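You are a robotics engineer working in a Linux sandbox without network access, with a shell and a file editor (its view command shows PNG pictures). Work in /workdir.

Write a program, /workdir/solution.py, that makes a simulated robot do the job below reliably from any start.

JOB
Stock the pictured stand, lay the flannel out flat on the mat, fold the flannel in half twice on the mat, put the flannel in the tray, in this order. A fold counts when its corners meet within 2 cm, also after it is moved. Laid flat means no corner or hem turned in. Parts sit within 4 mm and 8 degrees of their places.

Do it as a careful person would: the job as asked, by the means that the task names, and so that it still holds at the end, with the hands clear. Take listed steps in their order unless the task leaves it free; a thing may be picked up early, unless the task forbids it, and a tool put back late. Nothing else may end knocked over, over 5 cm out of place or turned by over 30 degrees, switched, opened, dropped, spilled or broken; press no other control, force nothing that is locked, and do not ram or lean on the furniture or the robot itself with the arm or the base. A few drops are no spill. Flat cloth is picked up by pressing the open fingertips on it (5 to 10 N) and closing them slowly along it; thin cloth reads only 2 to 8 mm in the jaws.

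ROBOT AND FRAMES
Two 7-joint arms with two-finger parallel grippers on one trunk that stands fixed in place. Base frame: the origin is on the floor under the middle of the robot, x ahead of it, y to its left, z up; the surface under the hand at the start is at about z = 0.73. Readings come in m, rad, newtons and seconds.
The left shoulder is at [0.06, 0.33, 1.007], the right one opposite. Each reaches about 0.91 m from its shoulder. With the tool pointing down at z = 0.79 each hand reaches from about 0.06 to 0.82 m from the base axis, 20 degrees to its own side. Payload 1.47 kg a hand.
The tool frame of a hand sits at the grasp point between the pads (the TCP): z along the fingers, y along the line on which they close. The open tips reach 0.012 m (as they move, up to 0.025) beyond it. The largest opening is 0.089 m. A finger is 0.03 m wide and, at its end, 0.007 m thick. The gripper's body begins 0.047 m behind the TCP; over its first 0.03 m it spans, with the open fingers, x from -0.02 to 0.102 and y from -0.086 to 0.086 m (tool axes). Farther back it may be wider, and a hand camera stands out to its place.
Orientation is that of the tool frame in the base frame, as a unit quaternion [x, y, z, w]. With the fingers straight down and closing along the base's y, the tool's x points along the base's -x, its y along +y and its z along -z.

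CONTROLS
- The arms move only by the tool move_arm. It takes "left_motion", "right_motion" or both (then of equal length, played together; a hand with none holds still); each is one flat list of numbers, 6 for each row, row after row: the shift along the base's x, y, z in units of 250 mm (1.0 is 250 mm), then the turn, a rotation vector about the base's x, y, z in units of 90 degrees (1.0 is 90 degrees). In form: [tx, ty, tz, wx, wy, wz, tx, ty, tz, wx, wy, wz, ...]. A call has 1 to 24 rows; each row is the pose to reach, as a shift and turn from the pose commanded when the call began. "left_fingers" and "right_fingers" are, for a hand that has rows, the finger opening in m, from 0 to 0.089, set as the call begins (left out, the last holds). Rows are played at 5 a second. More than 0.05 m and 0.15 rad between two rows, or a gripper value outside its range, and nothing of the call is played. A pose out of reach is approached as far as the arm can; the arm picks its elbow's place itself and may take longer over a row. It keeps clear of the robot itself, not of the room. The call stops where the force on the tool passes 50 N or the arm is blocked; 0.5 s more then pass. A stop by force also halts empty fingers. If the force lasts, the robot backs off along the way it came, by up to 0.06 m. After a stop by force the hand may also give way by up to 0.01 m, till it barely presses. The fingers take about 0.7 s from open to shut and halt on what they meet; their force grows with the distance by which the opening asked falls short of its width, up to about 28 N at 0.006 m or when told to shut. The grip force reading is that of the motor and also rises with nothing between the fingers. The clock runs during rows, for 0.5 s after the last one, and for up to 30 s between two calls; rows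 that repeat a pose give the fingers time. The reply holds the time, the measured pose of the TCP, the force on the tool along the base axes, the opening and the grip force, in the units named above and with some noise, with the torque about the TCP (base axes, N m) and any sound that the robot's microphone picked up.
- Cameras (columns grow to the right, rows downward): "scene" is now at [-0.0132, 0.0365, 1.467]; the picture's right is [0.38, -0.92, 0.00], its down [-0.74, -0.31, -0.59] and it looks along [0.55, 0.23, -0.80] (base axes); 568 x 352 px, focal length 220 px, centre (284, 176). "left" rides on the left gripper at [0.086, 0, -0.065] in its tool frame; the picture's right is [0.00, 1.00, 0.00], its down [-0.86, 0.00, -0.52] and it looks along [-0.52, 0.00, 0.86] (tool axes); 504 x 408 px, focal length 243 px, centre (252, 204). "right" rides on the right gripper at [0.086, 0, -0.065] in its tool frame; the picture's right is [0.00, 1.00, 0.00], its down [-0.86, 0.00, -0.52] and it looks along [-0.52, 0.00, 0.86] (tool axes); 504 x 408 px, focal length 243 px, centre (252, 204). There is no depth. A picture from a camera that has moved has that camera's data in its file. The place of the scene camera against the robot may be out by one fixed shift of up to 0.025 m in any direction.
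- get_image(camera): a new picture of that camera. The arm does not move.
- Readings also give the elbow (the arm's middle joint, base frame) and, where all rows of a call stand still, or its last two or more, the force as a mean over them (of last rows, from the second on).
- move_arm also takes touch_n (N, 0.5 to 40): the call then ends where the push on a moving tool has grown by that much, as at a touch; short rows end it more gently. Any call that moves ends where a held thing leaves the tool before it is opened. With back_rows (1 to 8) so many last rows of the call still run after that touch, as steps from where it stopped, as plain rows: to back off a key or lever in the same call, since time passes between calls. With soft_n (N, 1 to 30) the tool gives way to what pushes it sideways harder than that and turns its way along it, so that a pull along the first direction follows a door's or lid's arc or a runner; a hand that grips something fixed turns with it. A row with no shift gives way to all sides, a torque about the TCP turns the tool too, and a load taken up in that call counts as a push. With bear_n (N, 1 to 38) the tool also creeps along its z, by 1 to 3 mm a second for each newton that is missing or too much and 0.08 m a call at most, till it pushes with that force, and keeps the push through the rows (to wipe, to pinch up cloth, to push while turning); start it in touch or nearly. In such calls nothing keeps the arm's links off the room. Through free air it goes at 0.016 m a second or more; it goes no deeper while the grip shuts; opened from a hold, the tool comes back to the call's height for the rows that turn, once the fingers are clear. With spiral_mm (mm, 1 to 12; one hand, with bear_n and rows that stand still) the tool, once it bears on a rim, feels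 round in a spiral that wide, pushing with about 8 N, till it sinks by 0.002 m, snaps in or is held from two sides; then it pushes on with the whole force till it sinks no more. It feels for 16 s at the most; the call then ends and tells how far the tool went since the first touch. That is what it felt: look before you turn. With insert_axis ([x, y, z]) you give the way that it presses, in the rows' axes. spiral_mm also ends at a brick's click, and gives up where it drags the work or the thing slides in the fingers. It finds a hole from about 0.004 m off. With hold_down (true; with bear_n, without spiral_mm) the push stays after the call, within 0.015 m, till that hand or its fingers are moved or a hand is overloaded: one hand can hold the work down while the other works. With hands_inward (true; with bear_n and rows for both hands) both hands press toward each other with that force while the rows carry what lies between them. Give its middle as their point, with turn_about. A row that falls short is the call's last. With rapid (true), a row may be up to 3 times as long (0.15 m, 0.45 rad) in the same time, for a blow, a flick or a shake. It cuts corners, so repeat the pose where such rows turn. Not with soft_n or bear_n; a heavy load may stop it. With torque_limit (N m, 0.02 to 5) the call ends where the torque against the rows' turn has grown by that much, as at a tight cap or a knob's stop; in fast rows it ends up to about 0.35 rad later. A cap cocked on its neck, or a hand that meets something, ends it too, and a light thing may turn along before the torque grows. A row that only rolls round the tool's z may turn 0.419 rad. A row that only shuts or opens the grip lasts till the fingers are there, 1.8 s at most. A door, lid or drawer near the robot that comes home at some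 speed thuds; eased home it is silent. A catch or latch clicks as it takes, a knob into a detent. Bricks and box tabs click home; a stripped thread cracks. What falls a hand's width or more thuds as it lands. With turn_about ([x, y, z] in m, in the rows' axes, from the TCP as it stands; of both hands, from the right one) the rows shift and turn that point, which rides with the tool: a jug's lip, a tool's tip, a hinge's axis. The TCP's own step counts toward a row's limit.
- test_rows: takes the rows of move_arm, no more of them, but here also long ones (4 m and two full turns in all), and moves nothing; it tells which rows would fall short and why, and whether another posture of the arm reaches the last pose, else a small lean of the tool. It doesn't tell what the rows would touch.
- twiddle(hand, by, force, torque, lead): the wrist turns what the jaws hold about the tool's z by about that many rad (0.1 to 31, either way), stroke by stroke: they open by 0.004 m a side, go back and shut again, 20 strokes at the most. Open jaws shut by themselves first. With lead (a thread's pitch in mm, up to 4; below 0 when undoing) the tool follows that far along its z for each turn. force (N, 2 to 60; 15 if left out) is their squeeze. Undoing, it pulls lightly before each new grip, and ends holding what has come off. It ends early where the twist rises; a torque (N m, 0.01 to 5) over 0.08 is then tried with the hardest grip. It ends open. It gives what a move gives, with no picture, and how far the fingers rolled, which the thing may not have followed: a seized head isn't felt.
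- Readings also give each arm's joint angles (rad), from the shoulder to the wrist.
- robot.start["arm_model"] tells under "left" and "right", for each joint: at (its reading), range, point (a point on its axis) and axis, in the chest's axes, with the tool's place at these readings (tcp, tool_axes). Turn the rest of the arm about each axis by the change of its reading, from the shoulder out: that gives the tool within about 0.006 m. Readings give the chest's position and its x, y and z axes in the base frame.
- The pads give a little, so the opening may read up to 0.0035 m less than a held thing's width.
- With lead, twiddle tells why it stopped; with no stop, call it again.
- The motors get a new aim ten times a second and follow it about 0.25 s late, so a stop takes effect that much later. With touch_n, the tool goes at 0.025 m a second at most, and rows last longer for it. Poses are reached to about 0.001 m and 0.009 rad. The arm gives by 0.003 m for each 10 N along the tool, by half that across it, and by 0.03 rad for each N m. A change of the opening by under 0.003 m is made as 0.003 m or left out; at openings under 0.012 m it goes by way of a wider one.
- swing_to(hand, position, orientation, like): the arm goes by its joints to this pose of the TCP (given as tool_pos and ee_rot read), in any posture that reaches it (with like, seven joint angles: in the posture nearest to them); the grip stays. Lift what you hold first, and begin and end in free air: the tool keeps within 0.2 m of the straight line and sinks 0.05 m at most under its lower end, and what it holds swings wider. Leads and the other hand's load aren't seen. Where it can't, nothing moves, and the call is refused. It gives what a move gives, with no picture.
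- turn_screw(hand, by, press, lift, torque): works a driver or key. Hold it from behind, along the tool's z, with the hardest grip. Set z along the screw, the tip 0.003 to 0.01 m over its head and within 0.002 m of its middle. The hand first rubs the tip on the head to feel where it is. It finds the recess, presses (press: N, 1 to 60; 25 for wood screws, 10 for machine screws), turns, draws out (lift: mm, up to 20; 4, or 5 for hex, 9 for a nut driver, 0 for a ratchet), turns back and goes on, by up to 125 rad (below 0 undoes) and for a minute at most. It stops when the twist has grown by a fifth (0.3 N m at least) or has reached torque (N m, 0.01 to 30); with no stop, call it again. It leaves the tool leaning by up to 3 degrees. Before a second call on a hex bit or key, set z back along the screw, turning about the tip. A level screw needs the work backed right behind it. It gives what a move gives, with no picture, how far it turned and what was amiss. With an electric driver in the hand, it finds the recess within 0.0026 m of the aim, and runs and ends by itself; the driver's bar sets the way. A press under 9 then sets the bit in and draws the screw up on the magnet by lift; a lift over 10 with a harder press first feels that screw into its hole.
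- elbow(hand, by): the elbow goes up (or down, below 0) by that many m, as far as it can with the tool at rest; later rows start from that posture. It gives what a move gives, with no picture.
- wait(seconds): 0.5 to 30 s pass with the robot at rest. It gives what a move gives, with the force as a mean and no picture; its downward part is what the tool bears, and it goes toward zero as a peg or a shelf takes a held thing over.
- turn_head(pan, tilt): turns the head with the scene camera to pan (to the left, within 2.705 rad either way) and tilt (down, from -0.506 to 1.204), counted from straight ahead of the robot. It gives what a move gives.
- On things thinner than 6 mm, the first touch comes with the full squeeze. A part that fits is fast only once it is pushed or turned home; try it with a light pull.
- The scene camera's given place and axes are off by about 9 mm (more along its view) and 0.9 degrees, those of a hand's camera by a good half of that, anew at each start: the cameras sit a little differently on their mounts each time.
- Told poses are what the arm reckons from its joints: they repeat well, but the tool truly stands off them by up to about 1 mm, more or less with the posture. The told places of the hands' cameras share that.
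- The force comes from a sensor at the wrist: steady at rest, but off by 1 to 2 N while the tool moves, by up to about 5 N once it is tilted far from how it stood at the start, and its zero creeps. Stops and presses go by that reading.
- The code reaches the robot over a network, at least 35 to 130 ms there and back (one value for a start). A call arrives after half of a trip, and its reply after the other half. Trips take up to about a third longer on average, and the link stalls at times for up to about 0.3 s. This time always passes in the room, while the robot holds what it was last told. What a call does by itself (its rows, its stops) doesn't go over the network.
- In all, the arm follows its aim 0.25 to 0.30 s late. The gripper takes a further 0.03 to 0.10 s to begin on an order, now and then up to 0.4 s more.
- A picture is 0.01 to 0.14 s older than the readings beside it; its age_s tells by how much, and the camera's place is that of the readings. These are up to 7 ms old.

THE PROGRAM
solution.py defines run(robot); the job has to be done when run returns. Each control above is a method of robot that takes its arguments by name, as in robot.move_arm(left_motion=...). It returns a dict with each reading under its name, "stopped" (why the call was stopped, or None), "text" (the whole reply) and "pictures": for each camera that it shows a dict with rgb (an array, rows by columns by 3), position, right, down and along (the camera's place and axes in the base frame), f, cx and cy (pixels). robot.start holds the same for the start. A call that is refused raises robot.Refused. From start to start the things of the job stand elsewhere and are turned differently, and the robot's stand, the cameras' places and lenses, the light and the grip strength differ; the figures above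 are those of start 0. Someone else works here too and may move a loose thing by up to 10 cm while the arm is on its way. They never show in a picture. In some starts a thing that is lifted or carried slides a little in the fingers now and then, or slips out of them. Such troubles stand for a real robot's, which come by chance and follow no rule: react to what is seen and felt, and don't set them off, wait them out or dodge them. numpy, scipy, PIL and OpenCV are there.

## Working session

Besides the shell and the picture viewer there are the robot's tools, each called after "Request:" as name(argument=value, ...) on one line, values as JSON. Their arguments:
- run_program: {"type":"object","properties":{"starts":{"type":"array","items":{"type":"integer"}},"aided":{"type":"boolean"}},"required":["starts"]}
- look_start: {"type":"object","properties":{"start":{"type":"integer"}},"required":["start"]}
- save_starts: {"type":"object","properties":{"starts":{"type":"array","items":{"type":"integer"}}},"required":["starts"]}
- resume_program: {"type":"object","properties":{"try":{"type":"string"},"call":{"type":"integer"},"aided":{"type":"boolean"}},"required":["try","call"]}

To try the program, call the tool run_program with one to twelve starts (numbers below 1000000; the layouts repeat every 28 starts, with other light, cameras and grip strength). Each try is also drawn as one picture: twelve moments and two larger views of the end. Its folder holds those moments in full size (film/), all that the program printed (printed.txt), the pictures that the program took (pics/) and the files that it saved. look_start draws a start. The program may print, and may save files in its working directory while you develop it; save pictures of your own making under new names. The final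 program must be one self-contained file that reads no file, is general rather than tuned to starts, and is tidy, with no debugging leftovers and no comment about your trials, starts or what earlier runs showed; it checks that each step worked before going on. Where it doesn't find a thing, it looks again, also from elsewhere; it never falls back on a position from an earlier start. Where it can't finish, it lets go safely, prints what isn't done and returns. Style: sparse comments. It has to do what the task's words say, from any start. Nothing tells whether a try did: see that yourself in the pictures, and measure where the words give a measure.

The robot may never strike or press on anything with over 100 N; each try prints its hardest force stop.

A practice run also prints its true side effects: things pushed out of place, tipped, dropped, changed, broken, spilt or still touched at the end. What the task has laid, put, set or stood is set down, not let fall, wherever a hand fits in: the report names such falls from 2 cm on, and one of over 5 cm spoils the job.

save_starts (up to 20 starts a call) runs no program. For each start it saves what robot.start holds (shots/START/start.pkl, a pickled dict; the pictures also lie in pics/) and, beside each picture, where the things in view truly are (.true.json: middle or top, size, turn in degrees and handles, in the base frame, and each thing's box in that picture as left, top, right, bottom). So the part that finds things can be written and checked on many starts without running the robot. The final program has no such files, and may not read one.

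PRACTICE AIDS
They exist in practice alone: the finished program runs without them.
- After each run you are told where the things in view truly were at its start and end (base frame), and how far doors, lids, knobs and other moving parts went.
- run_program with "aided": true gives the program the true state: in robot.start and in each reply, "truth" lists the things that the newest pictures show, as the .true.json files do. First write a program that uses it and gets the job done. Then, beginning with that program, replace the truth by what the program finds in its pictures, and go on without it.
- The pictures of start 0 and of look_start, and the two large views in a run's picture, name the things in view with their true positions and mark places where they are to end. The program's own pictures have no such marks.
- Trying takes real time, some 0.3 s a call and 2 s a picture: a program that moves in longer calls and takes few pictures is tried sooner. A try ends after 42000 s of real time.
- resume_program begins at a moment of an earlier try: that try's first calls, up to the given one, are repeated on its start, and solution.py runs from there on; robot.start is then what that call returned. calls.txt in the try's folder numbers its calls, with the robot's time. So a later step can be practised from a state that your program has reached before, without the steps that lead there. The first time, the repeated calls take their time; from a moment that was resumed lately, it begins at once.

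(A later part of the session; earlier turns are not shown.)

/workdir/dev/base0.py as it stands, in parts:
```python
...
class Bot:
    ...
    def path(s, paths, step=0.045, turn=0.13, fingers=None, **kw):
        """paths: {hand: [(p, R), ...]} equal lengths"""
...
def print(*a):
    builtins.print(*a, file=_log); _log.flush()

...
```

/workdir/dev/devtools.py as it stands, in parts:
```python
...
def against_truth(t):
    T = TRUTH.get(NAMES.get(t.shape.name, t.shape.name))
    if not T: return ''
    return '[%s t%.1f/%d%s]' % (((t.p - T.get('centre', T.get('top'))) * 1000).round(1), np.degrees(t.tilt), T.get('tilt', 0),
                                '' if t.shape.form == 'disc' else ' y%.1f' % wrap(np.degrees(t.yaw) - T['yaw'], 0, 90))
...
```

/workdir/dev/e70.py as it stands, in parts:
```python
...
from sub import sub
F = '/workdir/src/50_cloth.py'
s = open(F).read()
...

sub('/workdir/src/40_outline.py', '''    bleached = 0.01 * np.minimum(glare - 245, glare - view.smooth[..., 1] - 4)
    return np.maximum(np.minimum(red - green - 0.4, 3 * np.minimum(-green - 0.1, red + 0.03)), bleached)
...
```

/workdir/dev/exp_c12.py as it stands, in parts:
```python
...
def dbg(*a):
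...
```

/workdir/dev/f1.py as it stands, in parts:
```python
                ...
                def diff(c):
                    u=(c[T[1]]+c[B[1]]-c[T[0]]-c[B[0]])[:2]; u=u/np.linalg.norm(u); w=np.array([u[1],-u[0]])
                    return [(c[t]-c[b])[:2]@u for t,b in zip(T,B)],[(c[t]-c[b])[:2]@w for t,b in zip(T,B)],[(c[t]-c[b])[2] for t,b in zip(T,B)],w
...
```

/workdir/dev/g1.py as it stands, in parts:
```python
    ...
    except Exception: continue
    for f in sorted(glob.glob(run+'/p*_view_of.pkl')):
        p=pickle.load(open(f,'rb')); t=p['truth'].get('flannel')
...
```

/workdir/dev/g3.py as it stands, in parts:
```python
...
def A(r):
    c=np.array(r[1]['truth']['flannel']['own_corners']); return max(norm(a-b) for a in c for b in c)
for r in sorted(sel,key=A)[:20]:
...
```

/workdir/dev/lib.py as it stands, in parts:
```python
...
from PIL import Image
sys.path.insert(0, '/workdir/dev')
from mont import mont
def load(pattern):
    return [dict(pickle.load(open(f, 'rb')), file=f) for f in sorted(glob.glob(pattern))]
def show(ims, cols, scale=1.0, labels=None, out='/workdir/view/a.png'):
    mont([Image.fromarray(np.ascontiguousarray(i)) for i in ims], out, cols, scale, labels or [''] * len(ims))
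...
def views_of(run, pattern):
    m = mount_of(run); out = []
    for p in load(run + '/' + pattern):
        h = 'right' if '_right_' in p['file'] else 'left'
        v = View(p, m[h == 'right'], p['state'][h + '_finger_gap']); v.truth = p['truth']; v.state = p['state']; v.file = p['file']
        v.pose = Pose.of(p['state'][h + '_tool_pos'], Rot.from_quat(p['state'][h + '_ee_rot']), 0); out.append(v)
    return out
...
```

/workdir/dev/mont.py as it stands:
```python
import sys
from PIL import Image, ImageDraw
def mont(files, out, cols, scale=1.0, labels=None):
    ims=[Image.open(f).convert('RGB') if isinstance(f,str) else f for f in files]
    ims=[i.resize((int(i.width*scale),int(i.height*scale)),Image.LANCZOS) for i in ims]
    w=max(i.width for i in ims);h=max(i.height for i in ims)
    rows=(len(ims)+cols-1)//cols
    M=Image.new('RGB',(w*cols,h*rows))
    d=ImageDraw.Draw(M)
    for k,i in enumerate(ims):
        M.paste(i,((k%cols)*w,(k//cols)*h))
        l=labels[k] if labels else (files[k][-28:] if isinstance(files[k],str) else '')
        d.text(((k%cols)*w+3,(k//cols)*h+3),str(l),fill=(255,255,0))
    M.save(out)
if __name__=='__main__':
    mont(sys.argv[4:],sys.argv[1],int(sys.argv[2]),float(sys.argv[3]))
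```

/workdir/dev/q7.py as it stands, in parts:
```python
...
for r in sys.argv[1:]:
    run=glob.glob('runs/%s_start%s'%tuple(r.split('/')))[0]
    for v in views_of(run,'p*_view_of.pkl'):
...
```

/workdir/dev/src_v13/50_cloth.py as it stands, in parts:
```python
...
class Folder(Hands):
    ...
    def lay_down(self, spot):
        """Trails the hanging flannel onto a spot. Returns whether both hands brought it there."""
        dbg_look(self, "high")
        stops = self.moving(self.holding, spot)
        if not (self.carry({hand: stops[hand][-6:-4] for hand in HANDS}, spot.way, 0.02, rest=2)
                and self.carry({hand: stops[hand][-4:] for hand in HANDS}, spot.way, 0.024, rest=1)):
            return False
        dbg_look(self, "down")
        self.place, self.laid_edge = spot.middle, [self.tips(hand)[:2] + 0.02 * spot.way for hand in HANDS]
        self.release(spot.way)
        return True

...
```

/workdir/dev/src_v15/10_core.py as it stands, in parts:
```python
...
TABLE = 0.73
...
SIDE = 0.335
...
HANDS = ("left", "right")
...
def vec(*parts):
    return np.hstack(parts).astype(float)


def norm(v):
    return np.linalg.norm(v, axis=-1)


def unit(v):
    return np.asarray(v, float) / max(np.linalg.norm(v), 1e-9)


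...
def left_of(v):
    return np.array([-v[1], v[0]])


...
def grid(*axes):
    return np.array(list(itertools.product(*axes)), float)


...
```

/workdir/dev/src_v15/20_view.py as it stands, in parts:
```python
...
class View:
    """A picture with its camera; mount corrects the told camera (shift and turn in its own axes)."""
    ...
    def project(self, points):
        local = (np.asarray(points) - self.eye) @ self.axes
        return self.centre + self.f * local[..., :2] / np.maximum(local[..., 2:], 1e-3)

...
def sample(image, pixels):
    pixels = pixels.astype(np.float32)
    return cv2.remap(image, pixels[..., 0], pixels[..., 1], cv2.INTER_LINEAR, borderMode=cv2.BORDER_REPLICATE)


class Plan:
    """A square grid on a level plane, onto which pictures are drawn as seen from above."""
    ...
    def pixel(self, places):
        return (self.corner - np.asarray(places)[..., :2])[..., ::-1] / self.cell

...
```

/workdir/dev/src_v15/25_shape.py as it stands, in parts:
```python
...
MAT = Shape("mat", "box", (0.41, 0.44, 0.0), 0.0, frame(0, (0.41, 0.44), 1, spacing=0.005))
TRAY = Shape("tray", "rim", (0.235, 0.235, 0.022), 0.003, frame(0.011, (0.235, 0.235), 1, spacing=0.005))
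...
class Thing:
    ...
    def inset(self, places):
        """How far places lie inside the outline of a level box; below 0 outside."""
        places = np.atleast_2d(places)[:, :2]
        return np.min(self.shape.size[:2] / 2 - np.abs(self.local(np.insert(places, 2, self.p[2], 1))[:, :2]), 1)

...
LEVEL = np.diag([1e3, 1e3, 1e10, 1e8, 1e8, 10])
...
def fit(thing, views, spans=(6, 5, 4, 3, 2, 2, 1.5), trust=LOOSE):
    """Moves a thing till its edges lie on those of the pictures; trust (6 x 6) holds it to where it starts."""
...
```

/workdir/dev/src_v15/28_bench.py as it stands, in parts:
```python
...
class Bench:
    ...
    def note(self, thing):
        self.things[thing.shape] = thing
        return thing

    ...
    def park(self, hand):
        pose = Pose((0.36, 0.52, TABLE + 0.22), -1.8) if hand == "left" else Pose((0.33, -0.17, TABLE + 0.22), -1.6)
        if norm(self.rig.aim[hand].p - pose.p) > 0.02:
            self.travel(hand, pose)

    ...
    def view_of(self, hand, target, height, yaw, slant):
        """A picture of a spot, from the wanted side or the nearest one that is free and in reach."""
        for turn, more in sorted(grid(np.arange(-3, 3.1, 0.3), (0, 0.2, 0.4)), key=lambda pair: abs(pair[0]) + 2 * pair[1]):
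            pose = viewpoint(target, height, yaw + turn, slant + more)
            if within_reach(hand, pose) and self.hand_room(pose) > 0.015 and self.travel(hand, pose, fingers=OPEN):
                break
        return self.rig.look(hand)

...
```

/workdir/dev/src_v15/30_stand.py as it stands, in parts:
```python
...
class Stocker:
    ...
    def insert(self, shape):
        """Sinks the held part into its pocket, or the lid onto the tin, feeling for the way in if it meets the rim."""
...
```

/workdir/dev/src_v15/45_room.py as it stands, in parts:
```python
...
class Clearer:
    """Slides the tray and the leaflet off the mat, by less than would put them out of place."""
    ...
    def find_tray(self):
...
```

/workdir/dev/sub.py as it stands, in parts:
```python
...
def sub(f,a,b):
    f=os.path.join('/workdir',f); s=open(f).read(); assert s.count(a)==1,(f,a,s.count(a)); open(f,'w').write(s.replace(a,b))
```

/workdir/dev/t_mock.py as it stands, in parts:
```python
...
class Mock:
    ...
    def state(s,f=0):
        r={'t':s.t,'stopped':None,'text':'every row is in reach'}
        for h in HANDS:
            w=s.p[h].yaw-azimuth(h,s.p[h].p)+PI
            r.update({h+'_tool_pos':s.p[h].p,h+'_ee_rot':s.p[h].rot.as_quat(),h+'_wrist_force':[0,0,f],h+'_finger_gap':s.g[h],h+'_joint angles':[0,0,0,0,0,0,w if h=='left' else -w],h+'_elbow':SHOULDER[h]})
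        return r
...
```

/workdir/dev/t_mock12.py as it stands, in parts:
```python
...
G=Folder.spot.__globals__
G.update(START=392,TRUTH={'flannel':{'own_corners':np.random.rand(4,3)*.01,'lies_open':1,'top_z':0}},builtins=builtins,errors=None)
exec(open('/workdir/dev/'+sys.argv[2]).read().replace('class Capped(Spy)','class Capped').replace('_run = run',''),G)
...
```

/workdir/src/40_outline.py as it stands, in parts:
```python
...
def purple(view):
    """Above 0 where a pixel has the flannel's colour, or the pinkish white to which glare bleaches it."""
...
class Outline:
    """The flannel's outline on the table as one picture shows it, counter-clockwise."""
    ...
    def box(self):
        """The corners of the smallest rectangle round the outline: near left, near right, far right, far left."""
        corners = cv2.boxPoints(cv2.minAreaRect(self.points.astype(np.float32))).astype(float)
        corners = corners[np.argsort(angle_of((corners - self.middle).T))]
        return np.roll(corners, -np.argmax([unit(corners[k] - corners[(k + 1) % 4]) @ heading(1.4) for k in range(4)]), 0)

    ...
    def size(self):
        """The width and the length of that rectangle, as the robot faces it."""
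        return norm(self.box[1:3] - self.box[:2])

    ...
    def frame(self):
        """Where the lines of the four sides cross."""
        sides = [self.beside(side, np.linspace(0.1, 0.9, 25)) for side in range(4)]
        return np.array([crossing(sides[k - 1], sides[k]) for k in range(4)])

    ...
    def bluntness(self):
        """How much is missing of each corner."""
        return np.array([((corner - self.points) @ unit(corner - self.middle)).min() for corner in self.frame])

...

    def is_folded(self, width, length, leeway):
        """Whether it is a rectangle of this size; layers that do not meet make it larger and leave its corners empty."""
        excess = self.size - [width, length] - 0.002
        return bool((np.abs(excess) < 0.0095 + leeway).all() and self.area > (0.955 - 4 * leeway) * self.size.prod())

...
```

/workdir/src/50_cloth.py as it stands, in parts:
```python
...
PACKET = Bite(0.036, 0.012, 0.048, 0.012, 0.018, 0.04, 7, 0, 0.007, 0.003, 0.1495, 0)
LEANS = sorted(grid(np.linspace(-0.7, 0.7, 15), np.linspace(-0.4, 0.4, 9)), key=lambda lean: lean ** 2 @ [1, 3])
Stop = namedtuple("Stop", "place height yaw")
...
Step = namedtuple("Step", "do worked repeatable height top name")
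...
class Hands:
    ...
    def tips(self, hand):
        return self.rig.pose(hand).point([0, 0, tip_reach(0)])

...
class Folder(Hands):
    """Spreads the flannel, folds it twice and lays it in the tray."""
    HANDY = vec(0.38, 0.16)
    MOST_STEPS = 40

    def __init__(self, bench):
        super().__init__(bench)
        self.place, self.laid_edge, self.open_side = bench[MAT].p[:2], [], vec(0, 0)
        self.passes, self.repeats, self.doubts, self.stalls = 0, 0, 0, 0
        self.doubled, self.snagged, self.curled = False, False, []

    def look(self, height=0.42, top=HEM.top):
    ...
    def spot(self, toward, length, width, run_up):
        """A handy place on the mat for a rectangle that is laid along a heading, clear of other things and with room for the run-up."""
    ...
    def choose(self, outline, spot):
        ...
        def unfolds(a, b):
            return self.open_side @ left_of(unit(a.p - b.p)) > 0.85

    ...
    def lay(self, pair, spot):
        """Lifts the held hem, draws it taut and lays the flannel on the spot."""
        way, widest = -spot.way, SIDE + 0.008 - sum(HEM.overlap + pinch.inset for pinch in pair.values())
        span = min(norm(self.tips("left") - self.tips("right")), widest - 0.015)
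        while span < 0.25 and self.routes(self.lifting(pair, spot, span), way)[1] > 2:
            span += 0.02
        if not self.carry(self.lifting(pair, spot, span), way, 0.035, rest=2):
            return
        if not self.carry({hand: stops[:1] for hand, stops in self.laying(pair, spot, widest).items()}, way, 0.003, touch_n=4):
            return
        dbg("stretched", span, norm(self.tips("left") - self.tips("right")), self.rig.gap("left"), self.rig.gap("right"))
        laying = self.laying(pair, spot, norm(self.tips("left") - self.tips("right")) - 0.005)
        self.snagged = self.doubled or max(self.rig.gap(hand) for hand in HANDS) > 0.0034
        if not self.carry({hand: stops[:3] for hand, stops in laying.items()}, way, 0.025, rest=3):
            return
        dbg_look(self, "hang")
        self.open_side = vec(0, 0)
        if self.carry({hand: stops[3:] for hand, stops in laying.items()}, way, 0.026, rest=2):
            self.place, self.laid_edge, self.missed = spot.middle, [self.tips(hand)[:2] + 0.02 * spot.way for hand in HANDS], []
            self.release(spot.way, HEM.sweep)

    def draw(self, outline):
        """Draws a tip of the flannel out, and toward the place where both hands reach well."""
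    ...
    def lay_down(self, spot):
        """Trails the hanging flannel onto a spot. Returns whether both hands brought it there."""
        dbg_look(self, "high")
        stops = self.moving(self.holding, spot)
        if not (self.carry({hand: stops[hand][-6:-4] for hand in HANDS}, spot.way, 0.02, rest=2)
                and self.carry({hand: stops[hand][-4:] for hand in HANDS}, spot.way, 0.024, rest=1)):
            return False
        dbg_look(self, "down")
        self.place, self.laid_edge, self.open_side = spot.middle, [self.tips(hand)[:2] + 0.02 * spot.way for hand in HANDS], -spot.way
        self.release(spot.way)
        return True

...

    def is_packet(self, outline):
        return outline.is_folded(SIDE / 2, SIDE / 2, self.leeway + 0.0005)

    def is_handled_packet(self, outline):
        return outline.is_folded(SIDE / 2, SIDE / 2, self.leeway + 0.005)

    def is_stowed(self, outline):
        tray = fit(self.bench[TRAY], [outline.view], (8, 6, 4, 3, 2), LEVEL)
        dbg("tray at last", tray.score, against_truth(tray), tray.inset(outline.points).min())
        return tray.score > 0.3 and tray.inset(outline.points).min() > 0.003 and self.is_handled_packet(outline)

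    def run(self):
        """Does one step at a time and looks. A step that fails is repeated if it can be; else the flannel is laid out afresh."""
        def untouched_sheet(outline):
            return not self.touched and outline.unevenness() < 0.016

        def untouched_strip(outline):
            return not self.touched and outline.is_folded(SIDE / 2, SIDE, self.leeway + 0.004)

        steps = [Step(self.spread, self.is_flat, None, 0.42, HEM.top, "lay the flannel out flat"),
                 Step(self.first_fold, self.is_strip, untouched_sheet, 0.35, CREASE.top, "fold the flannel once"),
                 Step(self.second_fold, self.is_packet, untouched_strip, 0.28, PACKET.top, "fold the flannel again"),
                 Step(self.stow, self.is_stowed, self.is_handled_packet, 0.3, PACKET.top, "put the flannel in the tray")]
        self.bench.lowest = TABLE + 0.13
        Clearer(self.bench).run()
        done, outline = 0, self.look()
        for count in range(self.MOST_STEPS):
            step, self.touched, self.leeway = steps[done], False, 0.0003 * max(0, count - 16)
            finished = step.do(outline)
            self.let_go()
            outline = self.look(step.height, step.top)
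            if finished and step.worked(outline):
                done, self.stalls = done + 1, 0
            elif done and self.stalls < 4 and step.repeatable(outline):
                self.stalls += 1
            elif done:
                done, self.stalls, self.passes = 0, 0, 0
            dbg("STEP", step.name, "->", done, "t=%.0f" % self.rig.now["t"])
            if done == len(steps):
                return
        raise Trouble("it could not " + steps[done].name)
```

View /workdir/view/a.png

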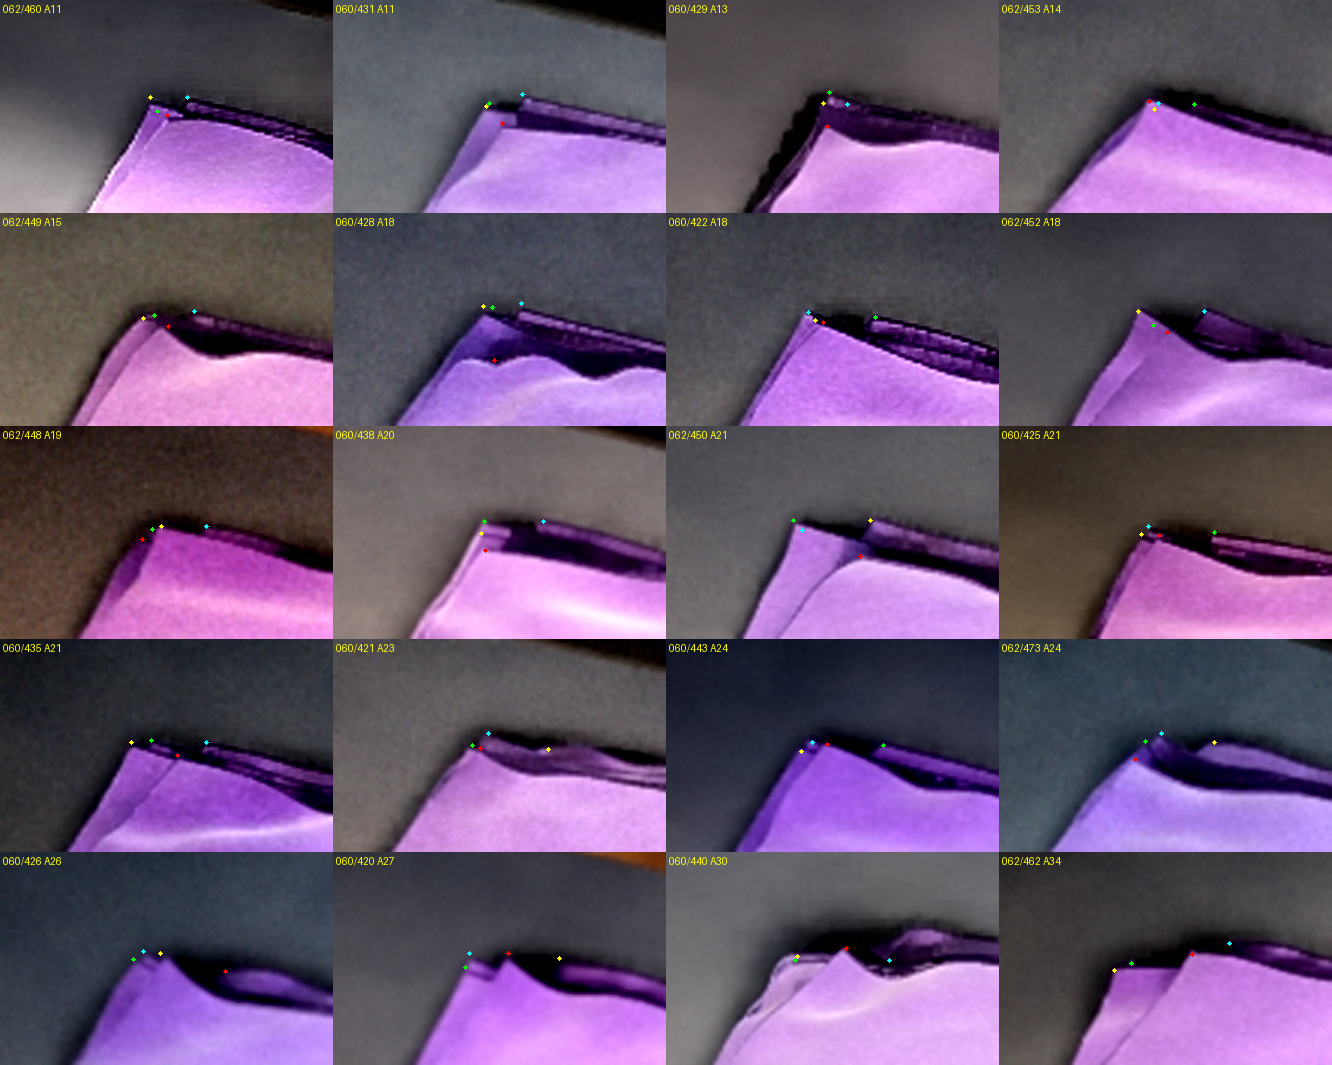

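```bash
cd /workdir && for s in 577 583; do echo == $s; awk '/STEP fold the flannel again -> 0/{f=1} f{print; if(/STEP/ && ++n==3) exit}' runs/081_start$s/log.txt | cut -c1-230; done; echo == 566;  awk '/STEP put the flannel in the tray -> 0/{f=1} f{print; if(/STEP/ && ++n==2) exit}' runs/081_start566/log.txt | cut -c1-230; grep -n 'TRAY =' src/*.py
```

```text
== 577
STEP fold the flannel again -> 0 t=646
spot [-0.0047  0.0048] Spot(middle=array([0.4454, 0.1998]), way=array([-1.,  0.]), run_up=0.08) True
choose -0.05 [('right', array([0.4381, 0.0798]), np.float64(-4.65), np.False_, 'c1[-122, 43, 1]'), ('left', array([0.5783, 0.1291]), np.float64(-2.7), False, 'c0[2, 0, 5]')]
near right None c1[-122, 43, 1]
  shut [0.0038]
shut open 0.35 top 0.777 PAIRS 10 14 own 567,116,5 319,119,1 323,110,1 554,111,3 [] []
pinch True ['right'] [0.0038]
near left None c0[-58, -50, 4]
outline 0.349 uneven 218.0 [0.1973 0.2501] open 0.34 top 0.759 PAIRS 13 17 own 539,90,5 292,125,1 296,113,1 523,85,6 fill 0.794 True
flat 218.0 9.3 [-1. 14. 20. -1.]
STEP lay the flannel out flat -> 0 t=697
spot [-0.0047  0.0048] Spot(middle=array([0.4454, 0.1998]), way=array([-1.,  0.]), run_up=0.08) True
choose 3.13 [('left', array([0.2928, 0.1132]), np.float64(-3.44), False, 'c2[3, 0, 1]'), ('right', array([0.4434, 0.0643]), np.float64(-3.34), False, 'c3[80, 21, 6]')]
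near left [2.4638 0.7912] c2[1, -1, 1]
  shut [0.0026]
pinch True ['left'] [0.0026]
near right None c3[80, 21, 6]
  shut [0.0032]
pinch True ['right'] [0.0032]
stretched 0.1899348058794686 0.23486089387051776 0.0026 0.0029
rise left [-0.0011  0.0004  0.0938] [0.223, -0.864, -0.182, 2.85, -0.119, 1.346, -1.419]
outline 0.409 uneven 214.7 [0.3197 0.1717] open 0.41 top 0.779  own 377,29,4 385,116,4 329,319,1 278,55,3 fill 0.836 True
flat 214.7 13.7 [ 6. 16. 24. 12.]
STEP lay the flannel out flat -> 0 t=779
== 583
STEP fold the flannel again -> 0 t=560
spot [-0.0234  0.0382] Spot(middle=array([0.4269, 0.2335]), way=array([-1.,  0.]), run_up=0.08) True
choose -0.22 [('right', array([0.4356, 0.1339]), np.float64(-4.97), np.False_, 'c1[-100, 33, 1]'), ('left', array([0.5724, 0.1782]), np.float64(-2.9), False, 'c2[4, -4, 1]')]
near right None c1[-100, 33, 1]
near right None c1[-85, 13, 1]
  shut [0.0043]
shut open 0.35 top 0.784 PAIRS 13 20 own 313,165,1 333,168,1 558,164,1 546,165,7 [] []
pinch True ['right'] [0.0041]
near left None c2[-91, -52, 1]
rise left [0.0001 0.0002 0.0946] [0.019, 0.194, 0.248, 1.979, -0.059, 0.972, 0.539]
rise right [ 0.0001 -0.0004  0.0901] [1.021, 0.454, -0.103, 1.604, 0.058, 1.084, 2.728]
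outline 0.309 uneven 231.4 [0.2013 0.2199] open 0.31 top 0.759 PAIRS 14 19 own 270,182,1 289,178,1 484,127,1 472,130,7 fill 0.784 True
flat 231.4 6.3 [-1. 10. 22.  0.]
STEP lay the flannel out flat -> 0 t=616
spot [-0.0234  0.0382] Spot(middle=array([0.4269, 0.2335]), way=array([-1.,  0.]), run_up=0.08) True
choose 1.41 [('left', array([0.2697, 0.1826]), np.float64(-3.67), False, 'c0[0, -1, 1]'), ('right', array([0.3957, 0.1091]), np.float64(-3.77), False, 'c3[76, 21, 7]')]
near left [ 2.0037 -2.0131] c0[-2, 1, 1]
  shut [0.0024]
pinch True ['left'] [0.002]
near right None c3[58, 18, 7]
  shut [0.0024]
pinch True ['right'] [0.002]
stretched 0.24354684883777056 0.26524738418919064 0.002 0.002
rise left [-0.0004  0.0001  0.0913] [0.112, -0.946, -0.382, 2.859, -0.234, 1.414, -1.592]
outline 0.895 uneven 41.3 [0.3276 0.342 ] open 0.89 top 0.761  own 254,380,5 560,376,2 615,91,6 282,60,4 fill 0.896 True
flat 41.3 25.9 [1. 9. 4. 4.]
STEP lay the flannel out flat -> 0 t=704
== 566
STEP put the flannel in the tray -> 0 t=1019
spot [0.     0.0095] Spot(middle=array([0.4505, 0.2047]), way=array([-1.,  0.]), run_up=0.08) True
choose 0.25 [('left', array([ 0.5082, -0.0695]), np.float64(-1.59), False, 'c0[7, -153, 10]'), ('right', array([ 0.5166, -0.22  ]), np.float64(-4.6), False, 'c0[-2, -3, 10]')]
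near left [-0.8914 -3.8698] c0[8, -150, 10]
  shut [0.0029]
pinch True ['left'] [0.0029]
near right [-0.3518 -9.5913] c0[0, 1, 10]
  shut [0.0023]
shut open 0.24 top 0.815 ALL 59 own 517,-217,15 490,-224,5 529,-181,17 522,-189,24 [array([ 0.4776, -0.0646,  0.7894])] [0.0029]
pinch True ['right'] [0.0023]
stretched 0.1610572436198653 0.3190961376811529 0.0029 0.002
outline 0.606 uneven 189.5 [0.3316 0.2723] open 0.6 top 0.764  own 509,165,4 324,58,16 313,263,3 353,312,1 fill 0.753 True
flat 189.5 48.4 [42. 22. 26. 15.]
STEP lay the flannel out flat -> 0 t=1106
src/25_shape.py:48:TRAY = Shape("tray", "rim", (0.235, 0.235, 0.022), 0.003, frame(0.011, (0.235, 0.235), 1, spacing=0.005))
```

```bash
cd /workdir && cat > dev/g4.py <<'E'
import sys; sys.path.insert(0,'/workdir/dev')
from lib import *
ims,lab=[],[]
for a in sys.argv[1:]:
    r,s,t0=a.split('/'); run='runs/%s_start%s'%(r,s)
    for v in views_of(run,'p*_view_of.pkl'):
        t=v.truth.get('flannel')
        if not t or v.picture['by'][1] not in ('run','_frun') or v.state['t']<float(t0) or v.eye[2]<.95: continue
        pl=Plan((.45,.17),.62,.0018,.733); im=pl.draw(v,v.rgb)[0].astype(np.float32)
        im=np.clip(im*255/np.percentile(im,99.5),0,255).astype(np.uint8).copy()
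        for k,q in enumerate(t['own_corners']):
            x=tuple(int(x) for x in pl.pixel(np.array(q[:2]))); cv2.circle(im,x,2,(0,255,255),-1); cv2.putText(im,'%d:%d'%(k,round(q[2]*1000-730)),x,0,.4,(255,255,0),1)
        ims.append(im); lab.append('%s t%.0f o%.2f'%(s,v.state['t'],t['lies_open']))
show(ims[:20],5,0.8,lab[:20])
E
python3 dev/g4.py 081/566/1000 081/567/630
```

```text
(no output)
```

View /workdir/view/a.png

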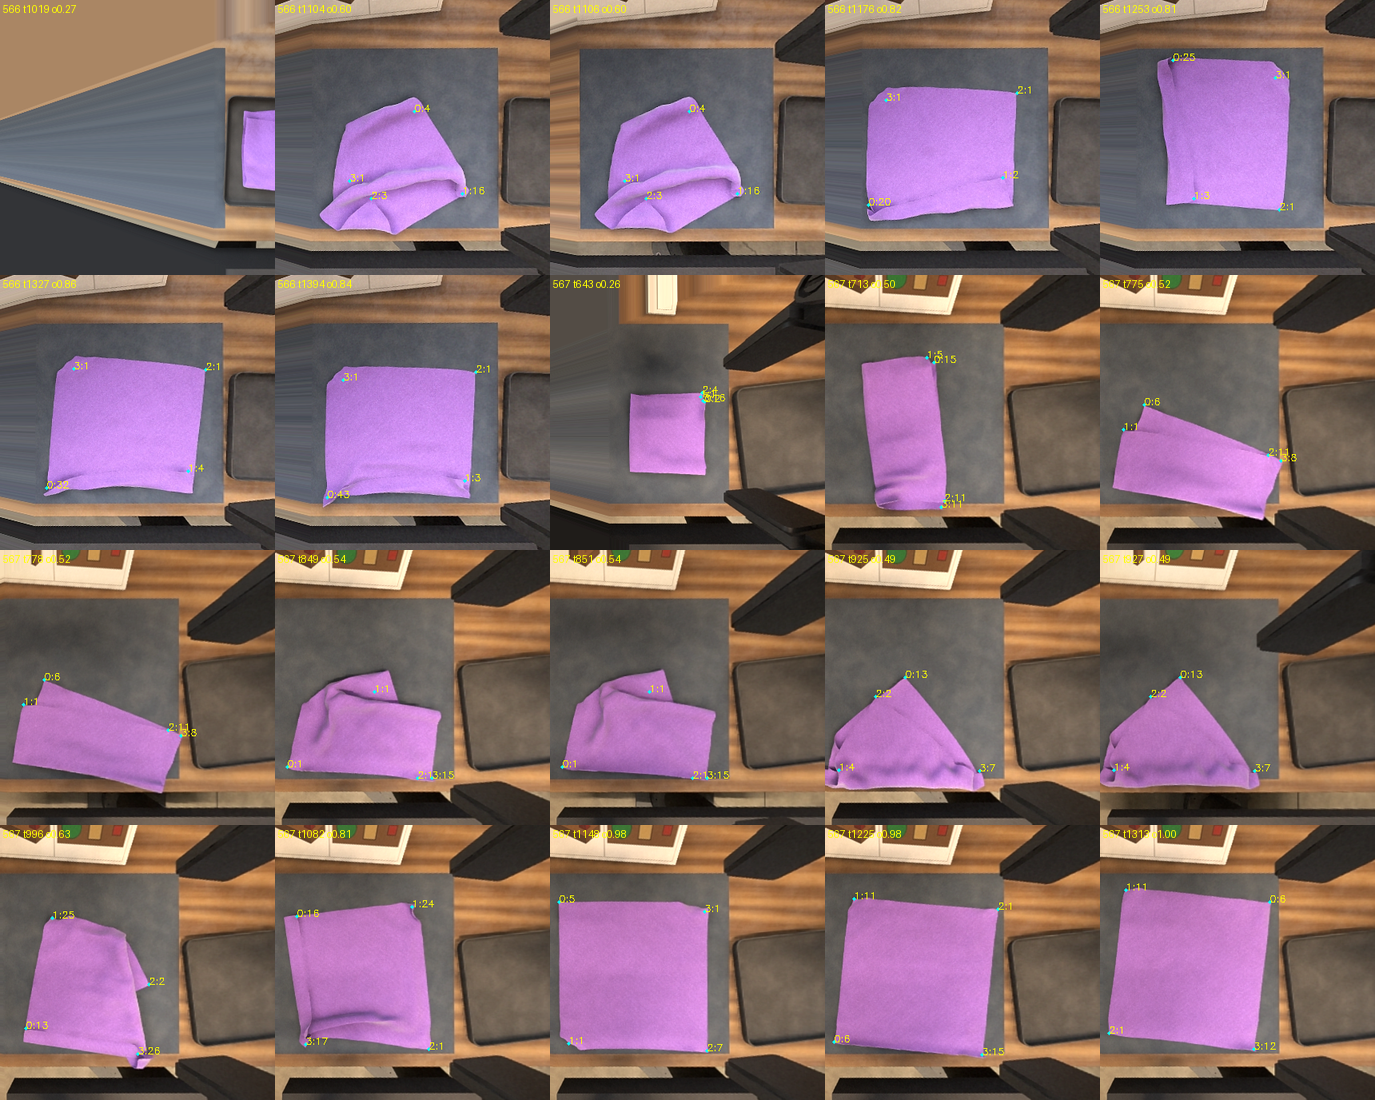

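```bash
cd /workdir && cat > dev/g5.py <<'E'
import sys; sys.path.insert(0,'/workdir/dev')
from lib import *
rows=pickle.load(open('/tmp/packets.pkl','rb')); ims=[];lab=[]
def A(r):
    c=np.array(r[1]['truth']['flannel']['own_corners']); return max(norm(a-b) for a in c for b in c)
sel=[r for r in rows if 'packet' in r[1]['by'] and abs(r[1]['position'][2]-0.86)<.01]
def stagger(outline, view):
    corner, along = outline.frame[2], unit(outline.frame[2]-outline.frame[1])
    xs, ys = np.arange(-0.06, 0.02, 0.0005), np.arange(-0.025, 0.03, 0.0005)
    places = corner + xs[:,None,None]*along + ys[None,:,None]*left_of(along)
    px = view.project(np.insert(places,2,TABLE+0.001,2))
    mask = ndimage.binary_opening(sample(purple(view),px)>0, np.ones((3,2)))
    edge = np.where(mask.any(1), ys[mask.argmax(1)], np.nan)
    return xs,ys,edge,mask,sample(view.rgb,px),corner,along
for r in sorted(sel,key=A)[:20]:
    f,p,m,gap=r; v=View(p,m,gap); c=np.array(p['truth']['flannel']['own_corners'])
    top=[q for q in rows if q[0][:18]==f[:18] and q[0]<f and 'extra_views' not in q[1]['by']][-1]
    o=Outline(View(*top[1:]),np.array(p['truth']['flannel']['centre'][:2]),.5,.007)
    xs,ys,edge,mask,rgb,corner,along=stagger(o,v)
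    im=rgb.astype(np.float32); im=np.clip(im*255/np.percentile(im,99.5),0,255).astype(np.uint8)
    im=cv2.resize(im[::-1,::-1],None,fx=2.4,fy=2.4,interpolation=cv2.INTER_CUBIC)
    P=lambda x,y:(int((ys[-1]-y)/.0005*2.4),int((xs[-1]-x)/.0005*2.4))
    for x,y in zip(xs,edge):
        if np.isfinite(y): cv2.circle(im,P(x,y),0,(255,255,255),-1)
    for q,col in zip(c[np.argsort(-c[:,2])],((255,0,0),(255,255,0),(0,255,0),(0,255,255))):
        cv2.circle(im,P((q[:2]-corner)@along,(q[:2]-corner)@left_of(along)),2,col,-1)
    ims.append(im); lab.append('%s A%.0f'%(f[5:8]+'/'+f.split('start')[1][:3],A(r)*1000))
show(ims,7,0.75,lab)
E
python3 dev/g5.py
```

```text
(no output)
```

View /workdir/view/a.png

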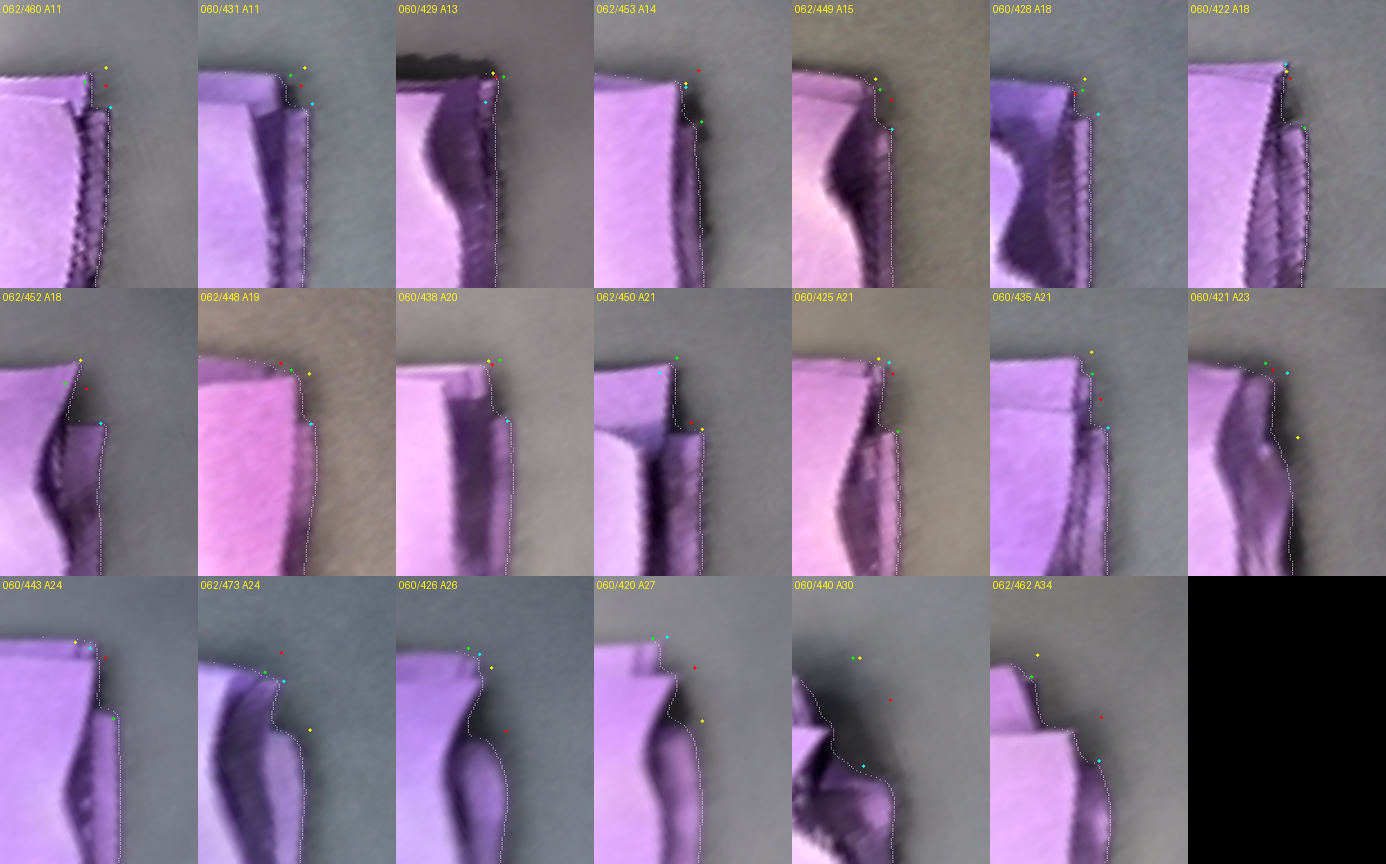

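```bash
cd /workdir && cat > dev/g6.py <<'E'
import sys; sys.path.insert(0,'/workdir/dev')
from lib import *
rows=pickle.load(open('/tmp/packets.pkl','rb'))
def A(r,n=3):
    c=np.array(r[1]['truth']['flannel']['own_corners'])[:,:n]; return max(norm(a-b) for a in c for b in c)
def stagger(self, view, floor):
    corner, along, cell = self.frame[2], unit(self.frame[2] - self.frame[1]), 0.0005
    places = corner + grid(np.arange(-0.055, 0.02, cell), np.arange(-0.025, 0.025, cell)).reshape(-1, 100, 2) @ [along, left_of(along)]
    cloth = ndimage.binary_opening(sample(purple(view), view.project(np.insert(places, 2, floor + 0.001, 2))) > 0, np.ones((3, 2)))
    edge = cloth.argmax(1)[:np.argmin(cloth[:, :85].any(1))] * cell
    steps = edge[8:] - edge[:-8]
    k = np.flatnonzero(steps > 0.0022)
    k = k[0] if len(k) else len(steps)-1
    k += np.argmax(np.diff(edge[k:k+14])) if k<len(edge)-2 else 0
    return (len(edge)-k)*cell, np.median(edge[-10:-4]) - edge[k-3]
for tag in ('packet','stowed'):
  sel=[r for r in rows if tag in r[1]['by'] and abs(r[1]['position'][2]-0.86)<.01]; E=[]
  for r in sorted(sel,key=A):
    f,p,m,gap=r; v=View(p,m,gap); c=np.array(p['truth']['flannel']['own_corners'])
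    top=[q for q in rows if q[0][:18]==f[:18] and q[0]<f and 'extra_views' not in q[1]['by']][-1]
    o=Outline(View(*top[1:]),np.array(p['truth']['flannel']['centre'][:2]),.5,.007+.004*(tag=='stowed'))
    dx,dy=stagger(o,v,TABLE+.004*(tag=='stowed'))
    al=unit(o.frame[2]-o.frame[1])
    print(tag,f[5:8]+'/'+f.split('start')[1][:3],'A%.1f xy%.1f truedx %.1f | dx %.1f dy %.1f est %.1f'%(A(r)*1000,A(r,2)*1000,np.ptp(c[:,:2]@al)*1000,dx*1000,dy*1000,1000*np.hypot(dx,.7*dy)))
E
python3 dev/g6.py
```

```text
packet 062/460 A11.2 xy11.0 truedx 11.0 | dx 11.0 dy 4.5 est 11.4
packet 060/431 A11.4 xy10.2 truedx 10.0 | dx 10.0 dy 5.7 est 10.8
packet 060/429 A13.4 xy8.6 truedx 8.0 | dx 1.0 dy 0.0 est 1.0
packet 062/453 A14.4 xy14.0 truedx 14.0 | dx 14.0 dy 4.2 est 14.3
packet 062/449 A14.9 xy14.6 truedx 13.8 | dx 15.5 dy 5.0 est 15.9
packet 060/428 A18.1 xy10.4 truedx 9.8 | dx 10.5 dy 4.5 est 11.0
packet 060/422 A18.4 xy18.4 truedx 17.7 | dx 18.0 dy 5.5 est 18.4
packet 062/452 A18.5 xy18.4 truedx 17.6 | dx 17.5 dy 7.5 est 18.3
packet 062/448 A19.0 xy18.8 truedx 16.8 | dx 18.0 dy 7.2 est 18.7
packet 060/438 A19.6 xy17.5 truedx 16.9 | dx 15.0 dy 6.0 est 15.6
packet 062/450 A20.9 xy20.9 truedx 19.7 | dx 19.0 dy 8.0 est 19.8
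packet 060/425 A20.9 xy20.9 truedx 20.1 | dx 21.0 dy 3.5 est 21.1
packet 060/435 A21.5 xy21.4 truedx 20.9 | dx 20.0 dy 6.5 est 20.5
packet 060/421 A22.6 xy22.5 truedx 20.6 | dx 23.0 dy 4.0 est 23.2
packet 060/443 A23.8 xy23.8 truedx 21.3 | dx 20.0 dy 5.5 est 20.4
packet 062/473 A23.9 xy22.8 truedx 21.4 | dx 18.5 dy 5.0 est 18.8
packet 060/426 A25.6 xy25.3 truedx 23.0 | dx 24.5 dy 3.0 est 24.6
packet 060/420 A26.8 xy26.8 truedx 23.3 | dx 22.5 dy 7.0 est 23.0
packet 060/440 A30.3 xy30.1 truedx 30.0 | dx 6.5 dy 9.7 est 9.4
packet 062/462 A34.4 xy34.0 truedx 29.4 | dx 22.5 dy 17.5 est 25.6
stowed 060/422 A8.3 xy8.1 truedx 6.9 | dx 1.0 dy 0.0 est 1.0
stowed 060/431 A8.8 xy7.3 truedx 7.1 | dx 8.0 dy 4.5 est 8.6
stowed 060/438 A9.7 xy8.5 truedx 7.0 | dx 1.5 dy 0.0 est 1.5
stowed 060/429 A10.3 xy8.2 truedx 6.0 | dx 1.0 dy 0.0 est 1.0
stowed 062/460 A13.7 xy13.6 truedx 13.2 | dx 1.0 dy -0.8 est 1.1
stowed 060/435 A14.0 xy13.4 truedx 10.7 | dx 1.0 dy -0.5 est 1.1
stowed 060/425 A15.4 xy15.3 truedx 5.0 | dx 4.5 dy 11.5 est 9.2
stowed 062/448 A15.7 xy15.6 truedx 10.6 | dx 10.0 dy 4.0 est 10.4
stowed 062/453 A15.7 xy15.7 truedx 10.4 | dx 15.5 dy 5.8 est 16.0
stowed 062/449 A17.8 xy17.1 truedx 16.0 | dx 2.0 dy -0.3 est 2.0
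stowed 060/421 A18.1 xy18.1 truedx 5.9 | dx 8.5 dy 3.5 est 8.8
stowed 060/428 A20.9 xy12.1 truedx 11.5 | dx 9.0 dy 3.0 est 9.2
stowed 062/450 A23.0 xy20.2 truedx 18.2 | dx 14.0 dy 10.0 est 15.7
stowed 060/443 A23.3 xy23.3 truedx 14.8 | dx 13.0 dy 4.2 est 13.3
stowed 060/426 A23.4 xy23.3 truedx 19.8 | dx 26.5 dy 5.0 est 26.7
stowed 060/420 A23.5 xy23.4 truedx 17.0 | dx 15.0 dy 4.0 est 15.3
stowed 062/462 A24.9 xy24.8 truedx 18.5 | dx 1.0 dy -0.5 est 1.1
stowed 060/440 A29.3 xy28.6 truedx 26.9 | dx 6.0 dy 8.8 est 8.6
```

```bash
cd /workdir && cp -r src dev/src_v16 && python3 - <<'E'
import sys; sys.path.insert(0,'dev')
from sub import sub
f='src/40_outline.py'
sub(f,'''    def is_folded(self, width, length, leeway):''','''    def stagger(self, view):
        """How far a packet's bottom corner falls short of the others; a low view from the right shows it as a step in the side."""
        along, cell = unit(self.frame[2] - self.frame[1]), 0.0005
        offsets = cell * grid(np.arange(-100, 40), np.arange(-50, 50)).reshape(-1, 100, 2)
        places = np.insert(self.frame[2] + offsets @ [along, left_of(along)], 2, TABLE + 0.001, 2)
        cloth = ndimage.binary_opening(sample(purple(view), view.project(places)) > 0, np.ones((3, 2)))
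        side = cell * cloth.argmax(1)[:np.argmin(cloth[:, :85].any(1))]
        slopes = np.flatnonzero(side[8:] - side[:-8] > 0.0022)
        if len(slopes) == 0:
            return 0.0
        step = slopes[0] + np.argmax(np.diff(side[slopes[0]:slopes[0] + 14]))
        return np.hypot(cell * (len(side) - step), 0.7 * (np.median(side[-10:-4]) - side[max(0, step - 3)]))

    def is_folded(self, width, length, leeway):''')
f='src/50_cloth.py'
sub(f,'MOST_STEPS = 40','MOST_STEPS = 60')
sub(f,'0.0003 * max(0, count - 16)','0.0003 * max(0, count - 32)')
sub(f,'''self.place, self.laid_edge, self.open_side = bench[MAT].p[:2], [], vec(0, 0)''','''self.place, self.laid_edge, self.open_sides = bench[MAT].p[:2], [], []''')
sub(f,'''            return self.open_side @ left_of(unit(a.p - b.p)) > 0.85''','''            return any(side @ left_of(unit(a.p - b.p)) > 0.75 for side in self.open_sides[:1])''')
sub(f,'''        self.open_side = vec(0, 0)
''','''        self.open_sides = self.open_sides[1:]
''')
sub(f,'''        self.place, self.laid_edge, self.open_side = spot.middle, [self.tips(hand)[:2] + 0.02 * spot.way for hand in HANDS], -spot.way
''','''        self.place, self.laid_edge = spot.middle, [self.tips(hand)[:2] + 0.02 * spot.way for hand in HANDS]
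''')
sub(f,'''    def is_packet(self, outline):
        return outline.is_folded(SIDE / 2, SIDE / 2, self.leeway + 0.0005)

    def is_handled_packet(self, outline):
        return outline.is_folded(SIDE / 2, SIDE / 2, self.leeway + 0.005)

    def is_stowed(self, outline):
        tray = fit(self.bench[TRAY], [outline.view], (8, 6, 4, 3, 2), LEVEL)
        dbg("tray at last", tray.score, against_truth(tray), tray.inset(outline.points).min())
        return tray.score > 0.3 and tray.inset(outline.points).min() > 0.003 and self.is_handled_packet(outline)
''','''    def is_packet(self, outline):
        if not outline.is_folded(SIDE / 2, SIDE / 2, self.leeway + 0.0005):
            return False
        self.bench.park("left")
        stagger = outline.stagger(self.bench.view_of("right", outline.box[2], 0.13, -4.4, 0.9))
        dbg("stagger %.1f" % (1000 * stagger))
        return stagger < 0.0193 + self.leeway

    def in_tray(self, outline):
        return self.bench[TRAY].inset(outline.points).min() > 0.003

    def is_stowed(self, outline):
        """Whether it lies inside the tray's rim with its corners still together."""
        tray, leeway = fit(self.bench[TRAY], [outline.view], (8, 6, 4, 3, 2), LEVEL), min(3 * self.leeway - 0.001, self.leeway + 0.005)
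        dbg("tray at last", tray.score, against_truth(tray), tray.inset(outline.points).min())
        dbg("blunt %.1f" % (1000 * outline.bluntness().max()))
        self.bench.note(tray if tray.score > 0.3 else Clearer(self.bench).find_tray())
        return self.in_tray(outline) and outline.is_folded(SIDE / 2, SIDE / 2, leeway) and outline.bluntness().max() < 0.01 + leeway
''')
sub(f,'''        steps = [Step(self.spread,''','''        def stray_packet(outline):
            return not self.in_tray(outline) and outline.is_folded(SIDE / 2, SIDE / 2, self.leeway + 0.005)

        steps = [Step(self.spread,''')
sub(f,'self.is_stowed, self.is_handled_packet,','self.is_stowed, stray_packet,')
sub(f,'''                done, self.stalls, self.passes = 0, 0, 0
''','''                done, self.stalls, self.passes = 0, 0, 0
                self.open_sides = [RIGHTWARD] if outline.size[1] > 0.3 else [FORWARD, RIGHTWARD]
''')
sub(f,'''LEANS = sorted(''','''FORWARD, RIGHTWARD = vec(1, 0), vec(0, -1)
LEANS = sorted(''')
E
grep -n 'open_side\b\|is_handled' src/*.py dev/exp_c12.py; cat dev/t_mock12.py | head -90
```

```text
import sys; sys.path.insert(0,'/workdir/dev')
from t_mock import *
G=Folder.spot.__globals__
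G.update(START=392,TRUTH={'flannel':{'own_corners':np.random.rand(4,3)*.01,'lies_open':1,'top_z':0}},builtins=builtins,errors=None)
exec(open('/workdir/dev/'+sys.argv[2]).read().replace('class Capped(Spy)','class Capped').replace('_run = run',''),G)
f,m=folder_on(int(sys.argv[1])); mat=f.bench[MAT].p[:2]
def go(name,poly,label,fn=None):
    m.poly=poly; f.place=poly.mean(0); o=f.look(); t=m.t; c=time.time(); m.log=[]
    r=fn(f,o) if fn else getattr(f,name)(o); f.let_go(); G['dbg']('STEP',list(G['SHORT'])[label],'->',1,'t'); builtins.print('   ', name,r,'%.0f s, %.1f cpu'%(m.t-t,time.time()-c))
go('is_flat',Box(mat,0,.335,.335).box,0)
f.curled=[mat+[.167,.167]]
go('spread',Box(mat,0,.335,.33).box,0)
go('first_fold',Box(mat,0,.335,.335).box,1)
go('second_fold',Box(mat,0,.335,.17).box,2)
go('stow',Box(mat-[.05,.05],0,.17,.17).box,4)
f.passes=0
go('spread',Box(mat-[.05,.05],0,.17,.17).box,0)
go('spread',Box(f.bench[TRAY].p[:2],tray_heading(f.bench[TRAY]),.17,.17).box,0)
f.passes=0
go('spread',Box(mat,0,.335,.17).box,0)
builtins.print('--- loop')
shapes=[Box(mat,0.3,.2,.2).box,Box(mat,0,.335,.3).box,Box(mat,0,.335,.17).box,Box(mat,0,.335,.335).box,Box(mat,0,.335,.17).box,Box(mat-[.05,.05],0,.17,.17).box,Box(mat-[.05,.05],0,.2,.17).box,
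        Box(mat,0,.335,.17).box,Box(mat,0,.335,.335).box,Box(mat,0,.335,.17).box,Box(mat-[.05,.05],0,.17,.17).box,Box(f.bench[TRAY].p[:2],tray_heading(f.bench[TRAY]),.17,.17).box]
f,m=folder_on(int(sys.argv[1])); look=Folder.look
def nxt(self,*a):
    m.poly=shapes.pop(0); self.place=m.poly.mean(0); return look(self,*a)
Folder.look=nxt; Clearer.run=lambda s:0
try: f.run()
except IndexError: builtins.print('shapes used up')
```

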